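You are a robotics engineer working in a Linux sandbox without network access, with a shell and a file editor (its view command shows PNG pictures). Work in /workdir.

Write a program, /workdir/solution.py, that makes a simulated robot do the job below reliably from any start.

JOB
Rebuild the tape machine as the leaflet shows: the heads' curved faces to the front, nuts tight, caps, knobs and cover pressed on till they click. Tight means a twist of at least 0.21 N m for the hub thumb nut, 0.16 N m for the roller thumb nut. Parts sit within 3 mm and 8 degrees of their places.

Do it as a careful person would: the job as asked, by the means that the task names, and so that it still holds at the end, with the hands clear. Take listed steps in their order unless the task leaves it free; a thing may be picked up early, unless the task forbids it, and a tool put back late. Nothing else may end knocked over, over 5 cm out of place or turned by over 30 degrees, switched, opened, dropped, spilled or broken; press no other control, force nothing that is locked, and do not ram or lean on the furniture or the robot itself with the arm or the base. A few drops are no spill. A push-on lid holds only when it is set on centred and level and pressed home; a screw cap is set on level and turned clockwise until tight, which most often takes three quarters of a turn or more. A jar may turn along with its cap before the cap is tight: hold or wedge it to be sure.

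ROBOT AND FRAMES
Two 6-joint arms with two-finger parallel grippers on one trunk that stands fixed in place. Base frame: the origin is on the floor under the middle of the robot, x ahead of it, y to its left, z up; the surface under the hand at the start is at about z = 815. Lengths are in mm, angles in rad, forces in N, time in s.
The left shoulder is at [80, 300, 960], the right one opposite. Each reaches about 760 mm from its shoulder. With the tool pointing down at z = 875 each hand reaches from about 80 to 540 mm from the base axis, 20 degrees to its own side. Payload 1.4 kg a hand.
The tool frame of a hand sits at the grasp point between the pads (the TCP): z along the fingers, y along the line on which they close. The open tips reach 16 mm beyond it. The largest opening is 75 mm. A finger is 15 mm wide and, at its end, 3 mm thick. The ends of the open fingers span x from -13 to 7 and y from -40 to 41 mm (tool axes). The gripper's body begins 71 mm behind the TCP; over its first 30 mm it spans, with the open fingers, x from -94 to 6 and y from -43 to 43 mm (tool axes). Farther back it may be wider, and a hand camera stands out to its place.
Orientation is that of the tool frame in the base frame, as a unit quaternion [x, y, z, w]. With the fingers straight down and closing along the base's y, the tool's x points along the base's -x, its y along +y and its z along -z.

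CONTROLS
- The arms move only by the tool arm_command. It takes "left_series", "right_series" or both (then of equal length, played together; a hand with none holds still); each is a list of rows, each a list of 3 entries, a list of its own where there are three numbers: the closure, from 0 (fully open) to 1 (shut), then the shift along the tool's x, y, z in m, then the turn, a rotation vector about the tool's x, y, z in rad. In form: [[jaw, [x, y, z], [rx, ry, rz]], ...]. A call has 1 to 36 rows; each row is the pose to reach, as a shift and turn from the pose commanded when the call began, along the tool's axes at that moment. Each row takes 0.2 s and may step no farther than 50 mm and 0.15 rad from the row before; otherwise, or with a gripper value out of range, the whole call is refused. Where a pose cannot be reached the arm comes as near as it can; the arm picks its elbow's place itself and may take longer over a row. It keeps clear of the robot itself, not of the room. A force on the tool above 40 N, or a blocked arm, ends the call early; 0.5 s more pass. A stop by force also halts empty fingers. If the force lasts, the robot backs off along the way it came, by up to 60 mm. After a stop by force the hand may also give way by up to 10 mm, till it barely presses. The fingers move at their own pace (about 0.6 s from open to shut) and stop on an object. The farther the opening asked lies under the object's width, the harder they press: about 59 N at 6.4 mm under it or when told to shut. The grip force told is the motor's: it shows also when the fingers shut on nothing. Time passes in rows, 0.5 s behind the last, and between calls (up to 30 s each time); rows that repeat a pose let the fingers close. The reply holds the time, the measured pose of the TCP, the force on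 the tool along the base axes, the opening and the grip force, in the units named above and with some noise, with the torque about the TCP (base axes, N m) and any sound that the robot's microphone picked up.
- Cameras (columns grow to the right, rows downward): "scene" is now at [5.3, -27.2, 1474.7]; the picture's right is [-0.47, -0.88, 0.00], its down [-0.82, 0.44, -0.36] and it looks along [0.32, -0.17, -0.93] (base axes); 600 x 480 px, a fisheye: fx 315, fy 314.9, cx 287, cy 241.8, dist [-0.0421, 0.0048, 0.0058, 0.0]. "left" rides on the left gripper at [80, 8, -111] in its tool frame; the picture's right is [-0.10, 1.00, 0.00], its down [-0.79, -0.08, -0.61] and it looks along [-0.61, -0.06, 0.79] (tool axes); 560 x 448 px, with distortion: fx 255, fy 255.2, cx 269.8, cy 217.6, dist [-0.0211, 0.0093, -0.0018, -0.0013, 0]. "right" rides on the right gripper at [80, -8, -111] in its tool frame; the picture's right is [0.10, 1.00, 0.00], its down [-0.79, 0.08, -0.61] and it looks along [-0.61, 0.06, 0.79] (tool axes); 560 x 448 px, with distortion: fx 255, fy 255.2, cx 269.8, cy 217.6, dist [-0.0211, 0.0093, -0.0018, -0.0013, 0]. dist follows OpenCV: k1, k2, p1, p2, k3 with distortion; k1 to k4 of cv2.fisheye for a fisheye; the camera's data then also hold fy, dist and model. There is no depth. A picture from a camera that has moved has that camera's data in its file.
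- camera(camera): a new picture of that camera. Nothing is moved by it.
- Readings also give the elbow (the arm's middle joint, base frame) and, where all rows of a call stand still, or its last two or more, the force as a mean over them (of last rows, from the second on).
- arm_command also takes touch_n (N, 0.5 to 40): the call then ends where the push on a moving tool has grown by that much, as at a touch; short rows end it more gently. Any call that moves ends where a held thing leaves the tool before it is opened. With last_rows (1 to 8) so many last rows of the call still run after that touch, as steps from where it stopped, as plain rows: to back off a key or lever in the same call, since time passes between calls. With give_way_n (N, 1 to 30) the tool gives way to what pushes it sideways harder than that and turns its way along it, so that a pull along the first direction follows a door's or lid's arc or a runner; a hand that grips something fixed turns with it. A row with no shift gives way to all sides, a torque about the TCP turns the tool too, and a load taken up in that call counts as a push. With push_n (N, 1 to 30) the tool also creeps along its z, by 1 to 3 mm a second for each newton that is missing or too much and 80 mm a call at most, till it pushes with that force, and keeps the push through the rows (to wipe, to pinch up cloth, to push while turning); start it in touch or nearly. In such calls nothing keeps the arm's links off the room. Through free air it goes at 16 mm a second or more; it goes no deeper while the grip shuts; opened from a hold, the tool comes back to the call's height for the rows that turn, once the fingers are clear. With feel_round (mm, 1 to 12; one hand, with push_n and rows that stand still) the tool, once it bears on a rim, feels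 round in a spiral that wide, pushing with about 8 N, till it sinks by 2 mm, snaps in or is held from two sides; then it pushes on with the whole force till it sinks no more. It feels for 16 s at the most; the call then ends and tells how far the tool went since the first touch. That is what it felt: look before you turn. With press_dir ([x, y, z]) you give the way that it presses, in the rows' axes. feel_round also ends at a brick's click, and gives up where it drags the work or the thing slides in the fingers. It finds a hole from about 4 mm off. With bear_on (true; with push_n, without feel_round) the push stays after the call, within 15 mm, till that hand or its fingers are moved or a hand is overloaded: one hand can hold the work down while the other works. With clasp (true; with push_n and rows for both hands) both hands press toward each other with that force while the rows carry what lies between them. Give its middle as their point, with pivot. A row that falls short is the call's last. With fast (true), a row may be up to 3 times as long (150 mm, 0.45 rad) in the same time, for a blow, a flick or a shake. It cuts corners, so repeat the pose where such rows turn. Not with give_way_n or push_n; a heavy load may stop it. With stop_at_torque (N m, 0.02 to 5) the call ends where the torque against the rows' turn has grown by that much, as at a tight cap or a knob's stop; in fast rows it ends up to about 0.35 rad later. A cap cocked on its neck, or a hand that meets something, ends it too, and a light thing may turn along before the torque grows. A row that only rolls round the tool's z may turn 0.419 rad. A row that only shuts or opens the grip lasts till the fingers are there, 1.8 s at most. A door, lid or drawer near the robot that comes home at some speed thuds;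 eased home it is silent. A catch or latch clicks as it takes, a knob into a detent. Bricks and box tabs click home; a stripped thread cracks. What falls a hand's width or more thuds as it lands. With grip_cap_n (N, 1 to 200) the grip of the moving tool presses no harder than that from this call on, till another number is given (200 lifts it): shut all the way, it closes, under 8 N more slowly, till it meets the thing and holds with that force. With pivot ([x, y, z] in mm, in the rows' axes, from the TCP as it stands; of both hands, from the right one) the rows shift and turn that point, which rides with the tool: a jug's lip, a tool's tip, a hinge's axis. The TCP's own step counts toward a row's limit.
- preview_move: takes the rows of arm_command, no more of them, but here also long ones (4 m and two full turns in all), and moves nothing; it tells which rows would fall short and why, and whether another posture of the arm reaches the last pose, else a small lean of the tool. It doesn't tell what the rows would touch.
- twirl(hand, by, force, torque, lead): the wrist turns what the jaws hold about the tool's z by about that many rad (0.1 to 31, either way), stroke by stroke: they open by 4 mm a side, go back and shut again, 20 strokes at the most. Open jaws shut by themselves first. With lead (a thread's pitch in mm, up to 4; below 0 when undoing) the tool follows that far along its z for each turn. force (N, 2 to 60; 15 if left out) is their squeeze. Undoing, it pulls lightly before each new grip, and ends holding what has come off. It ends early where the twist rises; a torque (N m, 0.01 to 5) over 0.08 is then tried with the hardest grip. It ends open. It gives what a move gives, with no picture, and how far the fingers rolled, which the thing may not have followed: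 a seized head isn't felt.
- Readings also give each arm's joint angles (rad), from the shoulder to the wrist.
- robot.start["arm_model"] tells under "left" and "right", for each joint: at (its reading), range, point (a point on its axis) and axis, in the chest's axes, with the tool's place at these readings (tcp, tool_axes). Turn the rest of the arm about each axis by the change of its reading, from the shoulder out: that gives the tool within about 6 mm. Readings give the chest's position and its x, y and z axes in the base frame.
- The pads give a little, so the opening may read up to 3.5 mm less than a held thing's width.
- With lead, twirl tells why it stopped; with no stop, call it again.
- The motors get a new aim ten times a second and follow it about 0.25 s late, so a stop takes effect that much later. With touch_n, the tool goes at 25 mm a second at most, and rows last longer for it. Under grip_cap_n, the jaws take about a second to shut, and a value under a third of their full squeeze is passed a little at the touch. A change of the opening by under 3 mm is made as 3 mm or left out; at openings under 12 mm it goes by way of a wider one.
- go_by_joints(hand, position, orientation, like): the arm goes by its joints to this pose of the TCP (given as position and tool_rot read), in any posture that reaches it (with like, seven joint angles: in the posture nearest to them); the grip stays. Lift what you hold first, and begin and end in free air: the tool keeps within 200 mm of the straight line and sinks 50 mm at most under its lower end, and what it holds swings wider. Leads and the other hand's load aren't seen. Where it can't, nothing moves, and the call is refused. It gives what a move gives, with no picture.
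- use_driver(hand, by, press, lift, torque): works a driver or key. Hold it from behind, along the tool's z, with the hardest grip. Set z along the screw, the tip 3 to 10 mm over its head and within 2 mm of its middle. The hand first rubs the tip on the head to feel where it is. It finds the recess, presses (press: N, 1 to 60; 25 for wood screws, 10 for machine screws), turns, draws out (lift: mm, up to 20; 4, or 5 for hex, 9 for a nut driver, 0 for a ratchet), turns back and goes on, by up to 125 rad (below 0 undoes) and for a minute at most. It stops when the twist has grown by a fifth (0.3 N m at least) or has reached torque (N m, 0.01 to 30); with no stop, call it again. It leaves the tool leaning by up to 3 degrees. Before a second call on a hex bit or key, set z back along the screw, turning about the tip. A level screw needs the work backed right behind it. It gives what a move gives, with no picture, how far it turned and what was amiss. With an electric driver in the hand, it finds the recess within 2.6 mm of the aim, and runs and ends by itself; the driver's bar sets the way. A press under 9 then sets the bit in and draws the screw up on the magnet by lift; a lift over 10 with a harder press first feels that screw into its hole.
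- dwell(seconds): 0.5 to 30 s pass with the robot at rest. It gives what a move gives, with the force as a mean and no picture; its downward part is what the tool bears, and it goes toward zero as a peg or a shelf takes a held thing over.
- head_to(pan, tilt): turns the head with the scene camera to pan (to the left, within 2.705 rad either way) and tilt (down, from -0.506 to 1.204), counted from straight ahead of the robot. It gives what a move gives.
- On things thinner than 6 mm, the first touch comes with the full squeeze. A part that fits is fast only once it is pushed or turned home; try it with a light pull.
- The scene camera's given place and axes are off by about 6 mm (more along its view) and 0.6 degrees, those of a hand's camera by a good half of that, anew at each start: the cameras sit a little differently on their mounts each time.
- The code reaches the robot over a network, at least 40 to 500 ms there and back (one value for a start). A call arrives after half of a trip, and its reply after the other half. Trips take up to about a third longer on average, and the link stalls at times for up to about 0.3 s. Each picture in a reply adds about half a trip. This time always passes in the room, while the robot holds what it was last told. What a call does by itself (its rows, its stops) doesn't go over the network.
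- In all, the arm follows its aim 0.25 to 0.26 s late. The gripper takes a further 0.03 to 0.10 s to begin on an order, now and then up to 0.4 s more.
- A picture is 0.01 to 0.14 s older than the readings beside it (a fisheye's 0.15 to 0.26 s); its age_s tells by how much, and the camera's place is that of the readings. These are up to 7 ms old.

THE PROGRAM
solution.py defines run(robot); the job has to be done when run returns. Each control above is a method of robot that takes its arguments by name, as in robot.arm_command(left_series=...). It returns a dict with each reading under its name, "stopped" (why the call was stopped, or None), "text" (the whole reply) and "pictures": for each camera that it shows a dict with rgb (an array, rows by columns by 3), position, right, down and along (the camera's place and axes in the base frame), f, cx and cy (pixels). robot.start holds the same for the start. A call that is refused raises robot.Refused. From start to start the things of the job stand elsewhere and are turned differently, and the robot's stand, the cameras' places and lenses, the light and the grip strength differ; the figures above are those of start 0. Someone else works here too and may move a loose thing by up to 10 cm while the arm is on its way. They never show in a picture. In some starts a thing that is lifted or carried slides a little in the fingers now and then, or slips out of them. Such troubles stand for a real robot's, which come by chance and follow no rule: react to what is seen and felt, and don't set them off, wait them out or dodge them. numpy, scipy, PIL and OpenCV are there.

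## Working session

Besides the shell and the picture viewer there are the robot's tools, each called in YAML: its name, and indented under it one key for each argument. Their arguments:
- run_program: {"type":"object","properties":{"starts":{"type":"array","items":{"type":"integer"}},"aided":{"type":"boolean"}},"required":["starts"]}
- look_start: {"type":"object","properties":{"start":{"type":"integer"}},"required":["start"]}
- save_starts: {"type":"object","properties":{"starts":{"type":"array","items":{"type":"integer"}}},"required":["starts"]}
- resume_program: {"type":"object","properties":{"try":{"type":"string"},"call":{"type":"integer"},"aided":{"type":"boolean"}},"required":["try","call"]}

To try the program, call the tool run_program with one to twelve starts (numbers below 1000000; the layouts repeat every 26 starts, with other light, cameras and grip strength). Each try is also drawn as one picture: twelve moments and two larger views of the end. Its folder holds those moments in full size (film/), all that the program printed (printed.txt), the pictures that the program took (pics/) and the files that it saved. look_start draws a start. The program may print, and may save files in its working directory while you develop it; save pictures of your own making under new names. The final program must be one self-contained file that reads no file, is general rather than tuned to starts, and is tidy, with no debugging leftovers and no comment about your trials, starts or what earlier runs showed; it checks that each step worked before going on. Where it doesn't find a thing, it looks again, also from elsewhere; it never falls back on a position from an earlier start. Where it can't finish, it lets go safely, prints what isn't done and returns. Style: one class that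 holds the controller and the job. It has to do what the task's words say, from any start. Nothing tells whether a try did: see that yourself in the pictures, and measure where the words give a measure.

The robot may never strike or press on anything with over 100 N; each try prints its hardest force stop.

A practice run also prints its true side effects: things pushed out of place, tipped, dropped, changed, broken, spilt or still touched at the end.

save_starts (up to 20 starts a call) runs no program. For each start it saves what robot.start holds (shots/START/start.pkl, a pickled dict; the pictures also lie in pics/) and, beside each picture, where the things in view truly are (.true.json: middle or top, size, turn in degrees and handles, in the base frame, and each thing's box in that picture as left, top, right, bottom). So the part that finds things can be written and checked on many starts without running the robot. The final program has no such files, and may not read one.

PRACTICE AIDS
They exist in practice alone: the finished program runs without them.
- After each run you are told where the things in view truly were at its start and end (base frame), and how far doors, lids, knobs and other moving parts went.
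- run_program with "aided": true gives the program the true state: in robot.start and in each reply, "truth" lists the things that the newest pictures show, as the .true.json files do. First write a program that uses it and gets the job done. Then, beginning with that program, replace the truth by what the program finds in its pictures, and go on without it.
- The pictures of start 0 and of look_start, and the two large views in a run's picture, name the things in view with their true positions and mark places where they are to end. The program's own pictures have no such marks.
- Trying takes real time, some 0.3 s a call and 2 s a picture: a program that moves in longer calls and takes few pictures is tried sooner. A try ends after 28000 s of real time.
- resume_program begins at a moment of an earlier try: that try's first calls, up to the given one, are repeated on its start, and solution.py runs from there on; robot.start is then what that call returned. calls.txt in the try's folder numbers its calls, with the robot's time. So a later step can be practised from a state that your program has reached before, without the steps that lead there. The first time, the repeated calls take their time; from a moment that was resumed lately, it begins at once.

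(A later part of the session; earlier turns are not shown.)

```bash
cd /workdir/dev/src; cat 10_head* 20_geom* 30_cam*
```

```text
"""Rebuild the tape machine as its leaflet shows.

Everything is worked out in the deck's frame: origin in the middle of the top panel, x to the back, y to the left,
z up, lengths in mm.  The cameras find their own poses from the deck's edges; those poses calibrate the arms, and the
same pictures tell where a part stands or how it sits in the fingers.
"""
from types import SimpleNamespace as Record

import cv2
import numpy as np
from scipy.ndimage import gaussian_filter, gaussian_filter1d
from scipy.spatial.transform import Rotation

HANDS = ("left", "right")
UP = np.array([0.0, 0.0, 1.0])

# The machine.
PANEL_HEIGHT = 815.0
TABLE = -75.0
DECK_HALF = np.array([125.0, 200.0])
DECK_CORNERS = np.array([(x, y, 0.0) for x in (-125, 0, 125) for y in (-200, 0, 200)])
SPINDLES, GUIDES, SHAFTS = ((55, 115), (55, -115)), ((-45, 155), (-45, -155)), ((-98, 125), (-98, 70))
CAPSTAN, PINCH_POST = (-28, -88), (-66, -94)
POSTS = [  # places, radius, height
    (SPINDLES, 4, 52), (GUIDES, 4, 30), (SHAFTS, 3, 15), ([CAPSTAN], 4, 26), ([PINCH_POST], 4, 32),
    ([(-40, y) for y in (-40, -28, -6, 6, 28, 40)], 2.5, 13)]


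def round_kind(name, paints, fit, *outline, grip=None, floor=0.0, torque=0.0):
    """A turned part.  Its outline runs from foot to top, as (radius, height, 1 where a crease shows)."""
    radius, height = np.max(outline, 0)[:2]
    profile = np.array([(0, 0, 0), *outline, (outline[-1][0], height - 3, 0) if outline[-1][0] < 5 else (0, height, 0)], float)
    return Record(name=name, paints=paints, fit=fit, profile=profile, box=None, radius=float(radius), height=float(height),
                  grip=grip or 2.0 * radius, floor=floor, torque=torque)


def box_kind(name, paints, fit, deep, wide, height):
    return Record(name=name, paints=paints, fit=fit, box=(deep, wide), radius=np.hypot(deep, wide), height=height, floor=0.0)


# Its parts.  A head has its curved face toward its own -x.
KINDS = {kind.name: kind for kind in (
    box_kind("erase head", ("red", "red shade", "steel"), "loose", 11.5, 12, 23),
    box_kind("record head", ("blue", "blue shade", "steel"), "loose", 11.5, 12, 23),
    box_kind("playback head", ("green", "green shade", "steel"), "loose", 11.5, 12, 23),
    box_kind("head cover", ("cream", "cream shade", "cream"), "click", 20.5, 53.5, 34),
    round_kind("pinch roller", ("black", "black shade", "steel"), "loose",
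               (16, 0, 0), (18, 2, 0), (18, 18, 0), (16, 20, 0), (9.3, 20, 1), (4.2, 20, 1)),
    round_kind("capstan sleeve", ("brass", "brass shade"), "loose",
               (7.6, 0, 0), (8, 0.4, 0), (8, 23.6, 0), (7.6, 24, 0), (4.05, 24, 1)),
    round_kind("roller thumb nut", ("brass", "brass shade"), "screw",
               (8, 0, 0), (8, 4.5, 0), (12.6, 4.5, 0), (13, 4.9, 0), (13, 14.8, 0), (11.8, 16, 0), (4.05, 16, 1), floor=3.5, torque=0.16),
    round_kind("guide roller", ("white", "white shade"), "loose",
               (14, 0, 0), (14, 4, 1), (12.35, 5.5, 0), (12.35, 14.5, 0), (14, 16, 0), (14, 20, 1), (4.1, 20, 1)),
    round_kind("roller cap", ("yellow", "yellow shade"), "click", (9.7, 0, 0), (10, 0.3, 0), (10, 12.5, 0), (8.8, 14, 0)),
    round_kind("reel table", ("black", "steel shade"), "loose",
               (27, 0, 0), (28, 1, 0), (28, 12.3, 0), (25.8, 12.3, 1), (25.8, 14, 0)),
    round_kind("hub adaptor", ("orange", "orange shade"), "loose",
               (24, 0, 0), (24, 3.5, 1), (19, 3.5, 1), (19, 22.6, 1), (16, 26, 1), (4.05, 26, 1), grip=38.0, floor=4.0),
    round_kind("hub thumb nut", ("black", "black shade"), "screw",
               (9, 0, 0), (9, 4.6, 0), (15.5, 4.6, 0), (16, 5.1, 0), (16, 14.5, 0), (14.5, 16, 0), (4.1, 16, 1), floor=3.5, torque=0.21),
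    round_kind("level knob", ("steel", "black shade"), "click", (11.5, 0, 0), (12, 0.5, 0), (12, 17.5, 0), (10.55, 20, 1)))}
PAINTS = {  # brightness, redness and greenness against the table's, and the spread of each
    "black": (-0.9, 0.48, -0.04, 0.35, 0.12, 0.04), "black shade": (-1.25, 0.15, -0.03, 0.45, 0.2, 0.04),
    "blue": (0, -0.25, -0.07, 0.2, 0.15, 0.04), "blue shade": (-0.9, -0.5, -0.05, 0.3, 0.2, 0.04),
    "brass": (-0.16, 1.3, 0.12, 0.3, 0.4, 0.1), "brass shade": (-0.75, 0.8, 0.14, 0.3, 0.45, 0.1),
    "cream": (0.6, 0.57, -0.02, 0.15, 0.08, 0.03), "cream shade": (0.03, 0.57, -0.01, 0.3, 0.12, 0.03),
    "green": (-0.1, 0.33, 0.36, 0.2, 0.12, 0.12), "green shade": (-0.9, 0, 0.3, 0.3, 0.2, 0.12),
    "orange": (0.04, 1.55, 0.04, 0.2, 0.35, 0.06), "orange shade": (-0.5, 1.9, 0.03, 0.3, 0.4, 0.08),
    "red": (-0.13, 1.3, -0.41, 0.2, 0.3, 0.12), "red shade": (-0.85, 1.05, -0.48, 0.3, 0.35, 0.15),
    "steel": (0.2, 0.49, -0.04, 0.28, 0.12, 0.03), "steel shade": (-0.45, 0.15, -0.03, 0.35, 0.2, 0.03),
    "white": (0.58, 0.43, -0.05, 0.15, 0.08, 0.03), "white shade": (0.2, 0.43, -0.05, 0.3, 0.1, 0.03),
    "yellow": (0.25, 1.2, 0.23, 0.15, 0.35, 0.08), "yellow shade": (-0.15, 1.25, 0.26, 0.25, 0.4, 0.1)}
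BARE_TABLE, ANY_PAINT = (-0.05, 0, 0, 0.2, 0.05, 0.02), (-0.2, 0.5, 0, 0.7, 0.6, 0.15)
LEAFLET_STEPS = [  # what goes where, and at which height its foot comes to rest
    [("erase head", (-43, 34), 4), ("record head", (-43, 0), 4), ("playback head", (-43, -34), 4)],
    [("pinch roller", PINCH_POST, 0), ("capstan sleeve", CAPSTAN, 0)],
    [("roller thumb nut", PINCH_POST, 20)],
    [("head cover", (-40, 0), 0)],
    *([(name, place, height) for place in places] for name, places, height in (
        ("guide roller", GUIDES, 0), ("roller cap", GUIDES, 20), ("reel table", SPINDLES, 0),
        ("hub adaptor", SPINDLES, 14), ("hub thumb nut", SPINDLES, 40), ("level knob", SHAFTS, 0)))]

# The arms.
FULL_OPENING = 75.0
BODY = [[0, 0, 0, 155, 426, 0, 800, 855], [66, 300, 0, 0, 0, 49, 855, 1010], [66, -300, 0, 0, 0, 49, 855, 1010]]
BODY_GUARDS = np.array([(84, 0, -123, 23), (-50, 0, -140, 39)] + [   # balls on the hand that the robot keeps off its body
    (x, side * y, z, radius) for side in (1, -1) for x, y, z, radius in ((-3, 37, 0, 23), (-5, 49, -54, 26), (-83, 49, -61, 25))])
CAMERA_MOUNTS = {"left": (80.2, 8.2, -110.2, -0.4958, -0.5474, 1.6025),
                 "right": (80.2, -8.2, -110.2, -0.5332, -0.4838, 1.4165)}
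ARM_ERRORS = np.r_[[12.0] * 3, [0.03] * 3,               # shoulder's place and turn
                   [0.03] * 6,                           # joint zeros
                   [0.006] * 4,                          # sag under the arm's weight
                   [2.5] * 3, [0.005] * 3,               # camera on its mount
                   [0.7] * 3]                            # link lengths
HEADINGS = np.arange(-24, 24) * np.pi / 24
PITCHES = np.arange(-6, 11) / 10
STYLES = sorted((  # ways to grip: leaning sideways, off the middle, high up, with little room round the part, coming in aslant
    Record(lean=lean, shift=shift, shallow=shallow, spare=spare, slant=slant,
           cost=12 * abs(lean) + 3.5 * abs(shift) ** 1.5 + 3 * shallow + (spare < 10) + 0.5 * slant)
    for lean in (0, 0.1, -0.1, 0.2, -0.2, 0.3, -0.3, 0.42, -0.42) for shift in (0, 0.5, -0.5, 1, -1) for shallow in (False, True)
    for spare, slant in ((14, 0), (7, 0), (7, 0.8))), key=lambda style: style.cost)
STRAIGHTEST_ELBOW = 0.25
JOINT_STIFFNESS = np.array([80.0, 80.0, 80.0, 10.0, 10.0, 10.0])   # N m per rad
DITHER = np.array([0.005, 0.009, -0.011, 0.008, 0.006, 0.006])
CLIMB_STEPS = np.array([(7 * np.cos(slope) * np.cos(way), 7 * np.cos(slope) * np.sin(way), 7 * np.sin(slope), *turn)
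                        for turn in [(0, 0, 0), *np.eye(3) * 0.04, *np.eye(3) * -0.04]
                        for slope, count in ((np.pi / 2, 1), (0.9, 8), (0.05, 8)) for way in np.arange(count) * np.pi / 4])
SEARCH_SPOTS = np.stack(np.meshgrid(*[np.linspace(-8, 8, 65)] * 2, indexing="ij"), -1)
NEIGHBOURS = np.array([(x, y, 0.0) for x in (0, -1, 1) for y in (0, -1, 1)])
SIZE_DOUBT = 0.008
LEAST_GAP = 1.5
SPOOL_RADIUS = 89.0
THREAD_PITCH = 1.0
ARC_STEP = 0.05
RELAY_COST = 6.0
JOINT_PLAY = np.array([0.0012, 0.0008, 0.0008, 0.0015, 0.0015, 0.002])


# ---------------------------------------------------------------------------------------------------------- geometry

def unit(v):
    return v / (np.linalg.norm(v, axis=-1, keepdims=True) + 1e-12)


def wrap(angle):
    return (angle + np.pi) % (2 * np.pi) - np.pi


def vectors(*coordinates):
    return np.stack(np.broadcast_arrays(*coordinates), -1).astype(float)


def about(axis, angle):
    """Rotation matrices about the x (0), y (1) or z (2) axis."""
    angle = np.asarray(angle, float)
    matrix = np.zeros(angle.shape + (3, 3))
    i, j = (axis + 1) % 3, (axis + 2) % 3
    matrix[..., axis, axis] = 1
    matrix[..., i, i] = matrix[..., j, j] = np.cos(angle)
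    matrix[..., j, i], matrix[..., i, j] = np.sin(angle), -np.sin(angle)
    return matrix


def pose(place=(0, 0, 0), axes=np.eye(3)):
    place, axes = np.asarray(place, float), np.asarray(axes, float)
    matrix = np.zeros(np.broadcast_shapes(place.shape[:-1], axes.shape[:-2]) + (4, 4))
    matrix[..., :3, :3], matrix[..., :3, 3], matrix[..., 3, 3] = axes, place, 1
    return matrix


def inverse(frame):
    axes = np.swapaxes(frame[..., :3, :3], -1, -2)
    return pose(-(axes @ frame[..., :3, 3:])[..., 0], axes)


def carried(frame, points):
    """Points given in a frame, in the coordinates that the frame itself is given in."""
    return points @ np.swapaxes(frame[..., :3, :3], -1, -2) + frame[..., None, :3, 3]


def raised(frame, height):
    return pose(np.multiply.outer(height, UP)) @ frame


def from_twist(twist):
    twist = np.asarray(twist, float)
    axes = Rotation.from_rotvec(twist[..., 3:].reshape(-1, 3)).as_matrix()
    return pose(twist[..., :3], axes.reshape(twist.shape[:-1] + (3, 3)))


def to_twist(frame):
    turn = Rotation.from_matrix(frame[..., :3, :3].reshape(-1, 3, 3)).as_rotvec() if frame.size else np.zeros(0)
    return np.concatenate([frame[..., :3, 3], turn.reshape(frame.shape[:-2] + (3,))], -1)


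def between(first, last, shares):
    """Poses on the straight way from one pose to another."""
    return first @ from_twist(np.multiply.outer(shares, to_twist(inverse(first) @ last)))


def tool_axes(heading, pitch):
    """Fingers down, then tipped by pitch toward heading; they close on a level line."""
    return about(2, heading) @ about(1, np.pi - np.asarray(pitch))


def heading_of(frame):
    return np.arctan2(frame[..., 1, 0], frame[..., 0, 0])


def circle(count):
    angle = np.arange(count) * 2 * np.pi / count
    return vectors(np.cos(angle), np.sin(angle), 0)


# -------------------------------------------------------------------------------------------------------- kinematics
# An arm's angles are: swing, shoulder, elbow, wrist pitch, wrist yaw, roll.

def arm_frames(arm, angles, stretch=np.zeros(3)):
    """The tool's pose, and the places of shoulder, elbow and the two wrist joints, in the base frame."""
    swing = about(2, angles[..., 0])
    slopes = np.cumsum(angles[..., 1:4], -1)
    joints = [arm.foot + swing[..., 0] * arm.shoulder]
    for i, sense in enumerate((1, 1, -1)):
        link = swing @ about(1, slopes[..., i])
        joints.append(joints[-1] + link[..., 2] * sense * (arm.links[i] + stretch[..., i, None]))
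    axes = link @ about(0, angles[..., 4]) @ about(2, angles[..., 5]) @ about(1, np.pi)
    return pose(joints[-1] + axes @ arm.hand_offset, axes), np.stack(joints, -2)


def arm_angles(arm, tool):
    """The angles that bring the tool to a pose, or as near as the stretched arm gets."""
    wrist = tool[..., :3, 3] - tool[..., :3, :3] @ arm.hand_offset - arm.foot
    swing = np.arctan2(wrist[..., 1], wrist[..., 0])
    axes = about(2, -swing) @ tool[..., :3, :3] @ about(1, np.pi)
    slope = np.arctan2(axes[..., 0, 2], axes[..., 2, 2])
    upper, fore, last = arm.links
    out = np.hypot(wrist[..., 0], wrist[..., 1]) - arm.shoulder + last * np.sin(slope)
    high = wrist[..., 2] + last * np.cos(slope)
    elbow = np.arccos(np.clip((out ** 2 + high ** 2 - upper ** 2 - fore ** 2) / (2 * upper * fore), -1, 1))
    shoulder = np.arctan2(out, high) - np.arctan2(fore * np.sin(elbow), upper + fore * np.cos(elbow))
    return np.stack([swing, shoulder, elbow, slope - shoulder - elbow, -np.arcsin(np.clip(axes[..., 1, 2], -1, 1)),
                     np.arctan2(axes[..., 1, 0], axes[..., 1, 1])], -1)


def angle_errors(angles, errors):
    """How far the joints truly stand from their readings: zero offsets, and sag by the levers of the arm's weight."""
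    upper, fore, wrist = np.moveaxis(np.sin(np.cumsum(angles[..., 1:4], -1)), -1, 0)
    at_wrist = -2.0 * wrist
    at_elbow = at_wrist + 4.5 * fore
    at_yaw = -np.sin(angles[..., 4]) * np.sqrt(1 - wrist ** 2)
    return errors[..., 6:12] + vectors(0, errors[..., 12] * 0.4 * (at_elbow + 8 * upper - 8),
                                       errors[..., 13] * 0.6 * (at_elbow - 4), errors[..., 14] * at_wrist,
                                       errors[..., 15] * at_yaw, 0)


def arm_base(arm, errors):
    return arm.base @ pose(arm.foot) @ from_twist(errors[..., :6]) @ pose(-arm.foot)


def true_tool(arm, angles, errors=None):
    """The tool's pose in the deck's frame when the joints read these angles."""
    errors = arm.errors if errors is None else errors
    return arm_base(arm, errors) @ arm_frames(arm, angles + angle_errors(angles, errors), errors[..., 22:25])[0]


def true_mount(arm, errors):
    return pose(errors[..., :3]) @ arm.mount @ from_twist(errors * (0, 0, 0, 1, 1, 1))


def angles_for(arm, tool):
    """The joint readings at which the tool truly has this pose."""
    model = Record(**{**vars(arm), "links": arm.links + arm.errors[22:25]})
    true = arm_angles(model, inverse(arm_base(arm, arm.errors)) @ tool)
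    return true - angle_errors(true - angle_errors(true, arm.errors), arm.errors)


def joint_room(arm, angles):
    """How far the nearest joint is from the end of its range."""
    return np.minimum(angles - arm.limits[0], arm.limits[1] - angles).min(-1)



def body_room(arm, angles):
    """How far the hand is from where the robot would hold it off its own body."""
    guards = carried(arm_frames(arm, angles)[0], BODY_GUARDS[:, :3])
    return (distances(guards, BODY, 70) - BODY_GUARDS[:, 3]).min(-1)

# ----------------------------------------------------------------------------------------------------------- cameras

def pixels(view, points):
    """Where points given in the camera's own frame appear in its picture."""
    x, y, z = np.moveaxis(points, -1, 0)
    k = view.distortion
    if view.fisheye:
        radius = np.hypot(x, y) + 1e-9
        angle = np.arctan2(radius, z)
        scale = angle * np.polyval([k[3], k[2], k[1], k[0], 1], angle ** 2) / radius
        return np.stack([x * scale, y * scale], -1) * view.focal + view.centre
    depth = np.maximum(z, np.hypot(x, y) / 3 + 1e-9)
    x, y = x / depth, y / depth
    r2 = x * x + y * y
    scale = 1 + r2 * (k[0] + r2 * (k[1] + r2 * k[4]))
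    return np.stack([x * scale + 2 * k[2] * x * y + k[3] * (r2 + 2 * x * x),
                     y * scale + 2 * k[3] * x * y + k[2] * (r2 + 2 * y * y)], -1) * view.focal + view.centre


def project(view, points):
    return pixels(view, (points - view.pose[:3, 3]) @ view.pose[:3, :3])


def sample(image, spots):
    flat = spots.reshape(-1, 2).astype(np.float32)
    rows = np.resize(flat, (len(flat) // 512 + 1, 512, 2))
    values = cv2.remap(image, rows, None, cv2.INTER_LINEAR, borderMode=cv2.BORDER_CONSTANT)
    return values.reshape(-1, *image.shape[2:])[:len(flat)].reshape(spots.shape[:-1] + image.shape[2:])


def in_sight(view, points, hidden=None):
    spots = np.round(project(view, points)).astype(int)
    rows, columns = view.image.shape[:2]
    inside = (spots > 3).all(-1) & (spots < (columns - 4, rows - 4)).all(-1)
    hidden = view.hidden if hidden is None else hidden
    return inside & (hidden[np.clip(spots[..., 1], 0, rows - 1), np.clip(spots[..., 0], 0, columns - 1)] == 0)


def outlines(view, bodies, margin=0):
    """A mask of what convex bodies, each given by its corners, cover in the picture."""
    mask = np.zeros(view.image.shape[:2], np.uint8)
    for corners in bodies:
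        if ((corners - view.pose[:3, 3]) @ view.pose[:3, 2]).max() > 0:
            hull = cv2.convexHull(np.round(project(view, corners) * 8).astype(np.int32))
            cv2.fillConvexPoly(mask, hull, 1, shift=3)
    return cv2.dilate(mask, cv2.getStructuringElement(cv2.MORPH_ELLIPSE, (2 * margin + 1,) * 2))


def plan_grid(low, high, step, height):
    return vectors(np.arange(low[0], high[0], step)[:, None], np.arange(low[1], high[1], step)[None], height)


# ------------------------------------------------------------------------------------------------------ edge fitting
# An edge sample is a row of: place (3), direction along the edge (3), direction to its outer side (3), the weights of
# red, green and blue in what rises toward that side (3; all 0: any change of colour), and 1 for a thin dark line.

def edge_samples(places, along, outward, colour=(0, 0, 0), line=0):
    columns = [np.broadcast_to(np.asarray(c, float), np.shape(places)) for c in (places, along, outward, colour)]
    return np.column_stack(columns + [np.full(len(places), line)])


def straight_edge(first, last, count, outward, colour=(0, 0, 0)):
    first, last = np.array(first, float), np.array(last, float)
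    return edge_samples(first + np.outer((np.arange(count) + 0.5) / count, last - first), unit(last - first),
                        outward, colour)


def deck_edges(eye):
    """The edges of the deck that are seen from a place."""
    red, blue, grey, cool = (1, 0, 0), (0, 0, 1), np.array([0.3, 0.5, 0.2]), (-1, 0, 1)
    edges = [straight_edge((124.3, -182, 0), (124.3, 182, 0), 60, (-1, 0, 0), red),
             straight_edge((-124.7, -182, 0), (-124.7, 182, 0), 60, (1, 0, 0), red)]
    blocks = [(-40.1, 0, 16.93, 49.94, 0, 3.56, blue)]
    for side in (1, -1):
        blocks += [(59.9, side * 29.94, 17.24, 27.27, 0, 3.69, grey), (59.96, side * 29.94, 15.15, 25.2, 2.71, 2.71, -grey)]
        for y, near, far, count, sense, colour in ((187.52, 0, 1.44, 40, -1, blue), (199.64, 1.44, TABLE + 5, 20, 1, cool)):
            z = near if side * eye[1] < y else far
            edges.append(straight_edge((-120, side * y, z), (120, side * y, z), count, (0, side * sense, 0), colour))
        ring = circle(40)
        edges.append(edge_samples(ring * 35.83 + (55, side * 115, 0), np.cross(ring, UP), ring, grey, 1))
    for x, y, deep, wide, foot, top, colour in blocks:
        for side in (1, -1):
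            z = foot if side * (eye[0] - x) > deep else top
            edges.append(straight_edge((x + side * deep, y - wide + 2.5, z), (x + side * deep, y + wide - 2.5, z),
                                       int(wide / 2.4), (side, 0, 0), colour))
            z = foot if side * (eye[1] - y) > wide else top
            edges.append(straight_edge((x - deep + 2.5, y + side * wide, z), (x + deep - 2.5, y + side * wide, z),
                                       int(deep / 2.1), (0, side, 0), colour))
    return np.vstack(edges)


def edges_in_picture(view, edges, frame):
    """The samples' pixels and outward normals, for edges given in a frame."""
    spots, ahead, outside = (project(view, carried(frame, edges[:, :3] + step))
                             for step in (0, 0.3 * edges[:, 3:6], 0.3 * edges[:, 6:9]))
    normals = unit(ahead - spots)[:, ::-1] * (-1, 1)
    return spots, normals * np.where(((outside - spots) * normals).sum(1) < 0, -1, 1)[:, None]


def seek_edges(view, edges, spots, normals, reach):
    """Along each normal: how far off the edge lies, in pixels, and how strong it is."""
    steps = np.arange(-reach - 3, reach + 3.01, 0.5)
    lines = spots[:, None] + steps[:, None] * normals[:, None]
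    across = (normals[:, ::-1] * (-1, 1))[:, None]
    profile = sum(sample(view.image, lines + k * across) for k in (-1, 0, 1)) / 3
    level = gaussian_filter1d(profile.mean(2), 5, axis=1) + 15
    slope = gaussian_filter1d(profile, 1.4, axis=1, order=1) * 6
    colour = edges[:, None, 9:12]
    response = np.where(colour.any(2), (slope * colour).sum(2), np.sqrt((slope ** 2).mean(2)))
    groove = gaussian_filter1d((profile * colour).sum(2), 1.6, axis=1, order=2) * 60
    response, steps = (np.where(edges[:, 12:] > 0, groove, response) / level)[:, 5:-5], steps[6:-6]
    before, here, after = response[:, :-2], response[:, 1:-1], response[:, 2:]
    peak = (here >= before) & (here > after)
    best = np.argmax(np.where(peak, np.minimum(here, 0.5) * np.exp(-(steps / reach) ** 2), -1), 1)
    before, here, after, peak = (a[np.arange(len(best)), best] for a in (before, here, after, peak))
    return steps[best] + 0.25 * np.clip((before - after) / np.minimum(before - 2 * here + after, -1e-6), -1, 1), here * peak


def fit_edges(view, edges_for, frame_for, spread, start=None, hidden=None, reaches=(8, 5, 3, 2)):
    """Fit parameters, expected at 0 with a covariance of spread, so that a body's edges lie on those in the picture.

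    frame_for gives the body's pose for parameters; edges_for gives its edges for the camera's place in its frame.
    """
    prior = np.linalg.inv(spread)
    values = np.zeros(len(prior)) if start is None else np.array(start, float)
    nudges = np.sqrt(np.diag(spread)) * 1e-3
    fit = Record(values=values, spread=spread, hits=0, seen=0, share=0.0, information=0 * prior)
    for reach in reaches:
        frame = frame_for(values)
        edges = edges_for((inverse(frame) @ view.pose)[:3, 3])
        edges = edges[in_sight(view, carried(frame, edges[:, :3]), hidden)]
        if len(edges) < 8:
            return fit
        spots, normals = edges_in_picture(view, edges, frame)
        offsets, strengths = seek_edges(view, edges, spots, normals, reach)
        found = spots + offsets[:, None] * normals
        for _ in range(4):
            trials = values + np.vstack([0 * nudges, np.diag(nudges)])
            misses = ((found - project(view, carried(frame_for(trials), edges[:, :3]))) * normals).sum(-1)
            slopes = (misses[0] - misses[1:]) / nudges[:, None]
            weights = (strengths > 0.1) / (1 + (misses[0] / max(0.6, reach / 2 - 0.5)) ** 2) ** 2 / 0.6 ** 2
            information = (slopes * weights) @ slopes.T
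            values = values + np.linalg.solve(information + prior, slopes @ (weights * misses[0]) - prior @ values)
    hits = int(((np.abs(misses[0]) < 1) & (strengths > 0.1)).sum())
    return Record(values=values, spread=np.linalg.inv(information + prior), hits=hits, seen=len(edges),
                  share=hits / len(edges), information=information)


def search_edges(view, edges, frame_for, spread):
    """A first guess for fit_edges when the body may be far from where it is expected."""
    edges = edges[(edges[:, 12] == 0) & in_sight(view, carried(frame_for(np.zeros(len(spread))), edges[:, :3]), 0 * view.hidden)]
    best = np.zeros((1, len(spread)))
    if len(edges) < 8:
        return best[0]
    edges = edges[::1 + len(edges) // 200]
    normals = edges_in_picture(view, edges, frame_for(best[0]))[1]
    random = np.random.default_rng(0)
    for blur, scale, count, kept in ((4, 1.1, 4000, 30), (3, 0.4, 2500, 15), (2, 0.2, 1500, 5), (1.3, 0.08, 800, 1)):
        image = cv2.GaussianBlur(view.image, (0, 0), blur)
        gain = (view.hidden == 0)[..., None] * blur * 0.3 / (image.mean(2, keepdims=True) + 15)
        trials = best[random.integers(len(best), size=count)]
        trials = trials + scale * random.normal(size=trials.shape) @ np.linalg.cholesky(spread).T
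        spots = project(view, carried(frame_for(trials), edges[:, :3]))
        right, down = ((sample((cv2.Sobel(image, -1, *order) * gain).astype(np.float32), spots) * edges[:, 9:12]).sum(2)
                       for order in ((1, 0), (0, 1)))
        match = right * normals[:, 0] + down * normals[:, 1] - 1.5 * np.abs(right * normals[:, 1] - down * normals[:, 0])
        best = trials[np.argsort(-np.clip(match, 0, 0.6).sum(1))[:kept]]
    return best[0]
```

```bash
cd /workdir/dev/src; cat 40_models* 45_find*
```

```text
# ------------------------------------------------------------------------------------------------------------ solids
# A solid is an upright box with rounded corners: x, y, yaw, half depth, half width, corner radius, foot, top.

def block(x, y, deep, wide, foot, top, yaw=0.0):
    return [x, y, yaw, deep, wide, 0, foot, top]


def cylinder(x, y, radius, foot, top):
    return [x, y, 0, 0, 0, radius, foot, top]


def distances(points, solids, most=20.0):
    """How far points are from the nearest solid, up to a limit; below 0 inside."""
    x, y, z = points.reshape(-1, 3).T.copy()
    nearest = np.full(len(x), float(most))
    for cx, cy, yaw, deep, wide, radius, foot, top in solids:
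        reach = np.hypot(deep, wide) + radius + most
        near = np.flatnonzero((z < top + most) & (np.abs(x - cx) < reach) & (np.abs(y - cy) < reach))
        if len(near):
            dx, dy = x[near] - cx, y[near] - cy
            along = np.abs(dx * np.cos(yaw) + dy * np.sin(yaw)) - deep
            across = np.abs(dy * np.cos(yaw) - dx * np.sin(yaw)) - wide
            gap = corner_distance(corner_distance(along, across) - radius, np.maximum(foot - z[near], z[near] - top))
            nearest[near] = np.minimum(nearest[near], gap)
    return nearest.reshape(points.shape[:-1])


def corner_distance(first, second):
    return np.hypot(np.maximum(first, 0), np.maximum(second, 0)) + np.minimum(np.maximum(first, second), 0)


def first_hits(origins, directions, solids, margin=0.0):
    """How far rays run before they enter one of the solids, each taken as a box."""
    origins, directions = np.broadcast_arrays(origins, directions)
    nearest = np.full(origins.shape[:-1], np.inf)
    for x, y, yaw, deep, wide, radius, foot, top in solids:
        axes, half = about(2, yaw), np.array([deep + 0.9 * radius, wide + 0.9 * radius, (top - foot) / 2]) + margin
        pace = 1 / (directions @ axes + 1e-12)
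        middle, spread = (((x, y, (foot + top) / 2) - origins) @ axes) * pace, half * np.abs(pace)
        enter, leave = (middle - spread).max(-1), (middle + spread).min(-1)
        nearest = np.where((enter < leave) & (leave > 0), np.minimum(nearest, enter), nearest)
    return nearest


def unblocked(points, eye, solids, margin=0.5, slack=3.0):
    """Whether points are seen from a place.  What lies within the slack in front of a point doesn't count."""
    return first_hits(eye, unit(points - eye), solids, margin) > np.linalg.norm(points - eye, axis=-1) - slack


def machine_solids():
    return ([block(0, 0, 125, 200, TABLE, 1), block(-126, -93, 5, 63, -36, -24), block(-40, 0, 17, 50, 0, 4),
             block(60, 0, 17.5, 57.5, 0, 4)]
            + [cylinder(*place, radius, 0, height) for places, radius, height in POSTS for place in places])


def part_solids(kind, frame):
    x, y, z = frame[:3, 3]
    if kind.box:
        return [block(x, y, *kind.box, z, z + kind.height, heading_of(frame))]
    return [cylinder(x, y, kind.radius, z, z + kind.height)]


def part_hull(kind):
    """Points round a part's foot and top."""
    if kind.box:
        steps = np.linspace(-1, 1, 11)
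        rim = np.vstack([vectors(*pair, 0) for s in (1, -1) for pair in ((steps, s), (s, steps))]) * (*kind.box, 0)
    else:
        rim = circle(20) * kind.radius
    return np.vstack([rim, rim + kind.height * UP])


# ------------------------------------------------------------------------------------------------------------- parts

def swollen(frame, kind, share):
    """A part's pose, with its size changed about its middle: outlines never show a size quite truly."""
    share = np.asarray(share)[..., None]
    return frame @ pose(-share * UP * kind.height / 2, (1 + share[..., None]) * np.eye(3))


def new_part(kind, frame):
    """A thing that has been seen.  Its votes tell how well each kind has fitted it."""
    return Record(kind=kind, pose=frame, in_hand=None, seated=False, moves=0, votes=np.zeros(len(KINDS)), sharpness=0.0)


def head_front(across):
    """The x of a head's curved face."""
    return -11.5 + 6 * np.abs(across / 11.5) ** 2.4


def prism_edges(corners, creases, height, eye, step):
    """The edges of an upright prism, its corners given clockwise, that are seen from a place."""
    edges, following = [], np.roll(corners, -1, 0)
    outward = unit(np.cross(UP, following - corners))
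    facing = ((eye - corners) * outward).sum(1) > 0
    for first, last, normal, crease, seen, seen_before in zip(corners, following, outward, creases, facing, np.roll(facing, 1)):
        count = max(1, round(np.linalg.norm(last - first) / step))
        edges += [straight_edge(first + z * UP, last + z * UP, count, normal) for z in (height, 0)[:1 + seen]]
        if seen != seen_before or (seen and crease):
            edges.append(straight_edge(first, first + height * UP, round(height / step), unit(first)))
    return edges


def part_edges(kind, eye):
    """The edges of a part that are seen from a place in its own frame."""
    if not kind.box:
        return turned_edges(kind.profile, eye)
    corners = vectors([1, 1, -1, -1], [1, -1, -1, 1], 0) * (*kind.box, 0)
    if kind.name == "head cover":
        return np.vstack(prism_edges(corners, [True] * 4, kind.height, eye, 4))
    across = np.linspace(-12, 12, 9)
    corners = np.vstack([corners[:2], vectors(np.minimum(head_front(across), -5.5), across, 0)])
    return np.vstack(prism_edges(corners, np.abs(corners[:, 1]) == 12, kind.height, eye, 2)
                     + [straight_edge((-5.5, -11, kind.height), (-5.5, 11, kind.height), 11, (-1, 0, 0))])


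def turned_edges(profile, eye):
    """The outline and the creases of a turned part that are seen from a place."""
    radii, heights, creases = profile.T
    normals, edges = unit(np.c_[np.diff(heights), -np.diff(radii)]), []
    for i in range(1, len(profile) - 1):
        ring = circle(int(radii[i] * 2.2) + 10)
        below, above = ((ring @ eye - radii[i]) * out + (eye[2] - heights[i]) * up > 0 for out, up in normals[i - 1:i + 1])
        ring = ring[(below != above) | (below & (creases[i] > 0))]
        edges.append(edge_samples(ring * radii[i] + heights[i] * UP, np.cross(ring, UP), ring))
        for sense in (1, -1) if radii[i] == radii[i + 1] and heights[i + 1] > heights[i] + 2 else ():
            out = about(2, sense * np.arccos(min(1, radii[i] / np.hypot(*eye[:2])))) @ unit(eye * (1, 1, 0))
            edges.append(straight_edge(out * radii[i] + heights[i] * UP, out * radii[i] + heights[i + 1] * UP,
                                       int((heights[i + 1] - heights[i]) / 2), out))
    edges, outer = np.vstack(edges), slice(1, np.argmax(heights) + 1)
    rays = edges[:, None, :3] + unit(eye - edges[:, :3])[:, None] * np.arange(1.0, 50)[:, None]
    girth = np.interp(rays[..., 2], (heights + 1e-6 * np.arange(len(heights)))[outer], radii[outer], 0, 0)
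    return edges[(np.hypot(rays[..., 0], rays[..., 1]) > girth - 0.15).all(1)]


# ----------------------------------------------------------------------------------------------------------- gripper

FINGER = np.array([  # along the tool's z: the x of the finger's sloping edge, and its thickness
    (12.2, -8.65, 2.5), (5.2, -15.1, 3.74), (-1.8, -20.4, 5.0), (-11.8, -26.55, 6.74), (-21.8, -33.1, 10.8), (-41.8, -58, 19.2),
    (-52, -95, 27), (-60, -95, 32), (-75, -95, 32)])
FINGER_FLAT = 6.65
FINGER_TIP = 15.2


def finger_edges(opening):
    """The fingers' outlines as the hand's own camera sees them."""
    edges, (z, x, thick), grey = [], FINGER.T, (0.33, 0.33, 0.33)
    for side in (1, -1):
        pad = opening / 2 + 0.5
        for points, outward in ((vectors(x, side * pad, z)[:5], -side), (vectors(FINGER_FLAT, side * (pad + thick), z)[:6], side)):
            edges += [straight_edge(a, b, 6, (0, outward, 0), grey) for a, b in zip(points, points[1:])]
    return np.vstack(edges)


def gripper_bodies(opening):
    """Convex pieces that cover the gripper in its camera's picture."""
    bodies = [np.array([(x, y, z) for x in (-97, 9) for y in (-48, 48) for z in (-60, -150)], float)]
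    for side in (1, -1):
        layers = [[(x, side * (opening / 2 + y), z + 3 * (z > 10)) for x in (slope, FINGER_FLAT) for y in (0, thick + 1)]
                  for z, slope, thick in FINGER]
        bodies += [np.array(upper + lower) for upper, lower in zip(layers, layers[1:])]
    return bodies


def finger_points():
    """Points on the shut fingers, each with the side (1 or -1) that it opens to."""
    points = []
    for z in (FINGER_TIP, 10, 5, 0, -6, -12, -20, -29, -40, -52, -62, -74):
        slope, thick = (np.interp(-z, -FINGER[:, 0], FINGER[:, i]) for i in (1, 2))
        points += [(x, side * y, z, side) for side in (1, -1) for x in np.linspace(slope, FINGER_FLAT, 5 if z > -10 else 7)
                   for y in ((0, thick) if x in (slope, FINGER_FLAT) or z > 0 else (thick,))]
    return np.array(points, float)


FINGER_POINTS = finger_points()
HAND_BALLS = np.array([(x, y, z, 14) for x in np.linspace(-83, -6, 5) for y in np.linspace(-32, 32, 4) for z in (-76, -94)]
                      + [(-44, 0, z, 36) for z in (-125, -160, -195)]
                      + [(80, 0, -115, 20), (55, 0, -118, 14), (30, 0, -118, 14)], float)


def grip_width(kind, heading=0.0):
    """How wide a part is between pads that close across a heading in its frame."""
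    if not kind.box:
        return np.full(np.shape(heading), kind.grip)
    (deep, wide), cos, sin = kind.box, np.abs(np.cos(heading)) + 1e-9, np.abs(np.sin(heading)) + 1e-9
    return 2 * np.minimum(deep * sin + wide * cos, np.minimum((deep + 10 * cos) / sin, (wide + 10 * sin) / cos))


def holds(kind, heading, pitch, style):
    """Tool poses in a part's frame, their ways out, the widths gripped, and whether both pads get hold of it."""
    width, lean = grip_width(kind, heading), abs(style.lean)
    lowest = kind.floor + 2 + (style.spare / 2 + 2.5) * np.sin(lean)
    highest = kind.height - (5 + width * np.sin(lean)) / np.cos(lean)
    usual = max(3.0, kind.height - 18.0)
    tips = np.maximum(highest if style.shallow else np.minimum(usual - width * np.sin(lean), highest), lowest)
    leaning = about(2, heading) @ about(0, style.lean)
    above_tips = FINGER_TIP * np.cos(pitch) + np.maximum(FINGER_FLAT * np.sin(pitch), FINGER[0, 1] * np.sin(pitch))
    place = vectors(style.shift * (3 + 0.35 * kind.radius) - 1 - 7 * pitch, (tips + kind.height) / 2 * np.sin(style.lean),
                    width / 2 * np.sin(lean) + tips * np.cos(lean) + above_tips)
    out = vectors(-style.slant * np.tan(pitch), 0, 1) * (kind.height + 12 - tips)[..., None]
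    place, out = ((leaning @ vector[..., None])[..., 0] for vector in (place, out))
    return (pose(place, leaning @ about(1, np.pi - pitch)), out,
            width * np.cos(lean) + (kind.height - tips) * np.sin(lean), highest >= lowest)


def entry_height(seat):
    """How far above its seat a part's foot comes clear of what it is set over."""
    if np.abs(seat[:2, 3] - (-40, 0)).max() < 1 and seat[2, 3] == 0:
        return 28.0
    return max(height for places, _, height in POSTS for place in places if np.hypot(*(seat[:2, 3] - place)) < 8) - seat[2, 3]


class Trouble(Exception):
    """A step did not go as it should."""


# ---------------------------------------------------------------------------------------------------- finding things

def part_faces(kind):
    """Spots on a part, as rows of place (3), normal (3), area and the number of their paint."""
    top, side, patch = (list(PAINTS).index(kind.paints[i]) for i in (0, 1, -1))
    half, step = kind.box or (kind.grip / 2,) * 2, max(2.5, kind.radius / 5.5)
    x, y = (np.ravel(a) for a in np.meshgrid(*((np.arange(n) + 0.5) / n * 2 * h - h for h in half for n in [round(2 * h / step)])))
    area, radius, paint = 4 * half[0] * half[1] / len(x), np.hypot(x, y), np.full(len(x), top)
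    if kind.box:
        along, head = np.linspace(-0.8, 0.8, 5), kind.name != "head cover"
        rim = np.vstack([vectors(*pair, 0) for s in (1, -1) for pair in ((along, s), (s, along))])
        normals, rim = np.trunc(rim), rim * (*half, 0)
        plain = (rim[:, 0] > -5.5) | (not head)
        rim, normals = rim[plain], normals[plain]
        widths, kept = np.abs(normals[:, :2]) @ half[::-1] * 2 / 5, (x > head_front(y)) | (not head)
        paint[x < -5.5] = patch
    else:
        normals = circle(14)
        rim, widths = normals * half[0], np.full(14, 2 * np.pi * half[0] / 14)
        kept = (radius < half[0] - 0.5) & (radius > kind.profile[-1, 0])
        if kind.name == "pinch roller":
            paint[radius < 9.3] = patch
    faces = [np.column_stack([vectors(x, y, kind.height), np.tile(UP, (len(x), 1)), np.full(len(x), area), paint])[kept]]
    for share in (0.2, 0.5, 0.8)[kind.fit == "screw":]:
        faces.append(np.column_stack([rim + share * kind.height * UP, normals, widths * kind.height / 3, np.full(len(rim), side)]))
    return np.vstack(faces)


FACES = {name: part_faces(kind) for name, kind in KINDS.items()}


def tones(image):
    """Colours as brightness, redness and greenness."""
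    red, green, blue = np.moveaxis(np.log(image + 8), -1, 0)
    return np.stack([(red + green + blue) / 3, red - blue, green - (red + blue) / 2], -1)


def tone_density(tone, paint):
    """How likely tones, taken against the table's, are for a paint: its middle tone and its spread."""
    middle, spread = np.array(paint, np.float32).reshape(2, 3)
    return (1 + (((tone - middle) / spread) ** 2).sum(-1) / 5) ** -4 * (0.073 / spread.prod())


def lines_of_sight(view):
    """The direction in which every other pixel of every other row looks."""
    def direction(slopes):
        size = np.linalg.norm(slopes, axis=-1, keepdims=True) + 1e-9
        return np.concatenate([slopes * np.sin(size) / size, np.cos(size)] if view.fisheye else [slopes, 1 + 0 * size], -1)

    wanted = np.stack(np.meshgrid(*(np.arange(0.5, count, 2) for count in view.image.shape[1::-1])), -1)
    slopes = (wanted - view.centre) / view.focal
    for _ in range(4):
        slopes += (wanted - pixels(view, direction(slopes))) / view.focal
    return unit(direction(slopes)) @ view.pose[:3, :3].T


def read_colours(view, table, solids):
    """Note for each pixel how far it can see, whether it shows bare table, and how much it speaks for each paint."""
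    def enlarged(layer):
        return cv2.resize(layer.astype(np.float32), view.image.shape[1::-1], interpolation=cv2.INTER_NEAREST)

    eye, rays = view.pose[:3, 3], lines_of_sight(view)
    to_table = (TABLE - eye[2]) / np.minimum(rays[..., 2], -1e-3)
    blocked = first_hits(eye, rays, solids, 2.0)
    blocked[rays @ view.pose[:3, 2] < 0.45] = 0
    view.depth = enlarged(np.minimum(blocked, 2000)) * (view.hidden == 0)
    ground = eye + rays * to_table[..., None]
    view.solids = [[*solid[:6], TABLE - 50, solid[7]] for solid in solids if solid[6] == TABLE]
    clear = (to_table < first_hits(eye, rays, view.solids, 6 if view.located else 14)) & (to_table < blocked)
    view.open = (enlarged(clear & (distances(ground - 20 * UP, [table]) < -4)) > 0) & (view.hidden == 0)
    tone = tones(cv2.GaussianBlur(view.image, (0, 0), 0.6))
    near = view.open & (enlarged((np.abs(ground[..., :2] - (20, 0)) < (210, 560)).all(-1)) > 0)
    if near.sum() < 2000:
        return False
    tone -= np.median(tone[near], 0)
    for widening in (2.5, 1.5):
        bare = np.exp(-((tone / np.multiply(BARE_TABLE[3:], widening)) ** 2).sum(-1) / 2) * view.open
        sums = cv2.GaussianBlur(cv2.resize(np.dstack([tone * bare[..., None], bare]), None, None, 0.125, 0.125, cv2.INTER_AREA), (0, 0), 5)
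        tone -= cv2.resize(sums[..., :3] / (sums[..., 3:] + 0.02), view.image.shape[1::-1])
    tone[view.image.min(2) > 238] = (0.6, 0.5, -0.035)
    bare, other = 0.9 * tone_density(tone, BARE_TABLE), 0.1 * tone_density(tone, ANY_PAINT)
    view.tone, view.bare = tone, (bare / (bare + other) * view.open).astype(np.float32)
    view.explained = view.bare
    view.evidence = [(np.log(0.15 + 0.85 * tone_density(tone, paint) / (bare + other)) * np.where(view.open, 1, 0.25)).astype(np.float32)
                     for paint in PAINTS.values()]
    return True


def likeness(view, kind, frames):
    """For a part at each of the poses: how much the colours speak for it, the area that shows, and its whole area."""
    faces = FACES[kind.name]
    points = carried(frames, faces[:, :3])
    toward = view.pose[:3, 3] - points
    spots, distance = project(view, points), np.linalg.norm(toward, axis=-1)
    area = np.maximum(((faces[:, 3:6] @ np.swapaxes(frames[:, :3, :3], 1, 2)) * toward).sum(-1), 0) / distance * faces[:, 6]
    shown = area * (sample(view.depth, spots) > distance - 4)
    score = sum((sample(view.evidence[int(paint)], spots[:, faces[:, 7] == paint]) * shown[:, faces[:, 7] == paint]).sum(1)
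                for paint in set(faces[:, 7]))
    return score, shown.sum(1), area.sum(1)


def best_match(view, kind, places):
    """The pose near some places at which a part fits the colours best."""
    yaws = np.arange(0, np.pi * (1 if kind.name == "head cover" else 2), np.pi / 6) if kind.box else np.zeros(1)
    frames = pose(places[:, None], about(2, yaws)).reshape(-1, 4, 4)
    step, match = max(3.0, kind.radius / 6), None
    while step > 0.6:
        score, shown, whole = likeness(view, kind, frames)
        score += 150 * np.minimum(distances(carried(frames, part_hull(kind)[::2]), view.solids).min(1) + 3, 0)
        best = np.argmax(score)
        if match and score[best] < match.score + 1:
            step /= 2
        match = Record(kind=kind, pose=frames[best], score=score[best], shown=shown[best], whole=whole[best])
        turns = np.array([0, 1, -1] if kind.box else [0]) * step / kind.radius
        frames = (match.pose @ pose(NEIGHBOURS[:, None] * step, about(2, turns))).reshape(-1, 4, 4)
    return match


def find_parts(view, places):
    """What stands at any of the places: for each thing, the best match of every kind."""
    eye, found = view.pose[:3, 3], []
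    foreign = cv2.GaussianBlur(view.open - view.bare, (0, 0), 1)
    in_view = sample(view.depth, project(view, places + 14 * UP)) > np.linalg.norm(places - eye, axis=-1) - 20
    places = places[in_view & (np.max([sample(foreign, project(view, places + height * UP)) for height in (8, 13)], 0) > 0.4)]
    if not 0 < len(places) < 30000:
        return found
    scores = np.max([likeness(view, kind, pose(places))[0] for kind in KINDS.values() if kind.name != "head cover"], 0)
    for _ in range(40):
        if scores.max() < 40:
            break
        place = places[np.argmax(scores)]
        off = np.linalg.norm(places - place, axis=1)
        matches = [best_match(view, kind, places[off < kind.radius + 4][::1 + int(kind.radius ** 2 / 150)]) for kind in KINDS.values()]
        best = max(matches, key=lambda match: match.score)
        hull = carried(best.pose, part_hull(best.kind))
        covered, around = (outlines(view, [hull], margin) for margin in (2, int(6 + 12 * view.focal[0] / np.linalg.norm(place - eye))))
        around = (around > covered) & view.open
        if (best.score > 0.6 * best.shown and best.shown > 0.2 * best.whole and view.open[covered > 0].mean() > 0.3
                and view.bare[around].sum() > 0.4 * around.sum()):
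            found.append(matches)
            view.explained = np.maximum(view.explained, covered)
            for layer in view.evidence:
                layer[covered > 0] = np.minimum(layer[covered > 0], 0)
        scores[(off < 8) | (sample(covered, project(view, places + 10 * UP)) > 0)] = 0
    return found


def leaflet_solids(frame):
    """The leaflet leans back on its stand; the frame lies in the middle of its front edge."""
    return [block(*(frame[:2, 3] + frame[:2, 0] * (96 + 12 * step)), 96 - 12 * step, 210, TABLE, TABLE + 53 * (step + 1), heading_of(frame))
            for step in range(5)]


def find_furnishings(views):
    """The table's top, and as solids the leaflet and the other large things on it."""
    def foreignness(points):
        """1 where the pictures show no bare table, -1 where they do, 0 where they can't tell."""
        return np.mean([sample(view.open - 2 * view.bare, project(view, points)) for view in views], 0)

    grid = plan_grid((-500, -1000), (900, 1000), 5, TABLE)
    shown = foreignness(grid)
    count, labels, sizes, _ = cv2.connectedComponentsWithStats(cv2.erode((shown < -0.2).astype(np.uint8), np.ones((5, 5))))
    near = [label for label in range(1, count) if sizes[label, 4] > 200 and np.abs(grid[labels == label][:, :2]).max(1).min() < 300]
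    centre, size, turn = cv2.minAreaRect(grid[np.isin(labels, near)][:, :2].astype(np.float32))
    table = block(*centre, size[0] / 2 + 10, size[1] / 2 + 10, TABLE - 100, TABLE, np.radians(turn))

    along = np.linspace(-200, 200, 21)
    rises = np.linspace(5, 60, 8)
    inner = np.vstack([vectors(2, along, 5)] + [vectors(rises * 0.45, side * 203, rises) for side in (1, -1)])
    outer = np.vstack([vectors(-8, along, 0)] + [vectors(rises * 0.45, side * 222, rises) for side in (1, -1)])
    frames = pose(plan_grid((130, -450), (480, 450), 10, TABLE).reshape(-1, 1, 3), about(2, np.arange(-0.5, 0.51, 0.05))).reshape(-1, 4, 4)
    for step in (5, 3, 2, 1, 0):
        scores = np.concatenate([(foreignness(carried(some, inner)) - foreignness(carried(some, outer))).mean(1)
                                 for some in np.array_split(frames, 1 + len(frames) // 5000)])
        leaflet = frames[np.argmax(scores)]
        frames = (leaflet @ pose(NEIGHBOURS[:, None] * step, about(2, np.array([0, 1, -1]) * step / 250))).reshape(-1, 4, 4)
    solids = leaflet_solids(leaflet) if scores.max() > 0.4 else []

    covered = (shown > 0) & (distances(grid - 20 * UP, [table], 1) < -5)
    for view in views:
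        covered &= unblocked(grid, view.pose[:3, 3], solids, 10)
    thickness = 5 * cv2.distanceTransform(cv2.morphologyEx(covered.astype(np.uint8), cv2.MORPH_CLOSE, np.ones((3, 3))), cv2.DIST_L2, 5)
    while thickness.max() > 48:
        middle = grid.reshape(-1, 3)[np.argmax(thickness)]
        ring = circle(40)
        middles = middle + plan_grid((-40, -40), (41, 41), 3, 0).reshape(-1, 1, 3)
        contrast = foreignness(middles + ring * (SPOOL_RADIUS - 5) + 12 * UP) - foreignness(middles + ring * (SPOOL_RADIUS + 9) + 6 * UP)
        middle, radius = middles[np.argmax(contrast.mean(1)), 0], max(thickness.max(), SPOOL_RADIUS) + 8
        solids.append(cylinder(*middle[:2], radius, TABLE, TABLE + 18))
        thickness[np.linalg.norm(grid - middle, axis=-1) < radius + 20] = 0
    return table, solids
```

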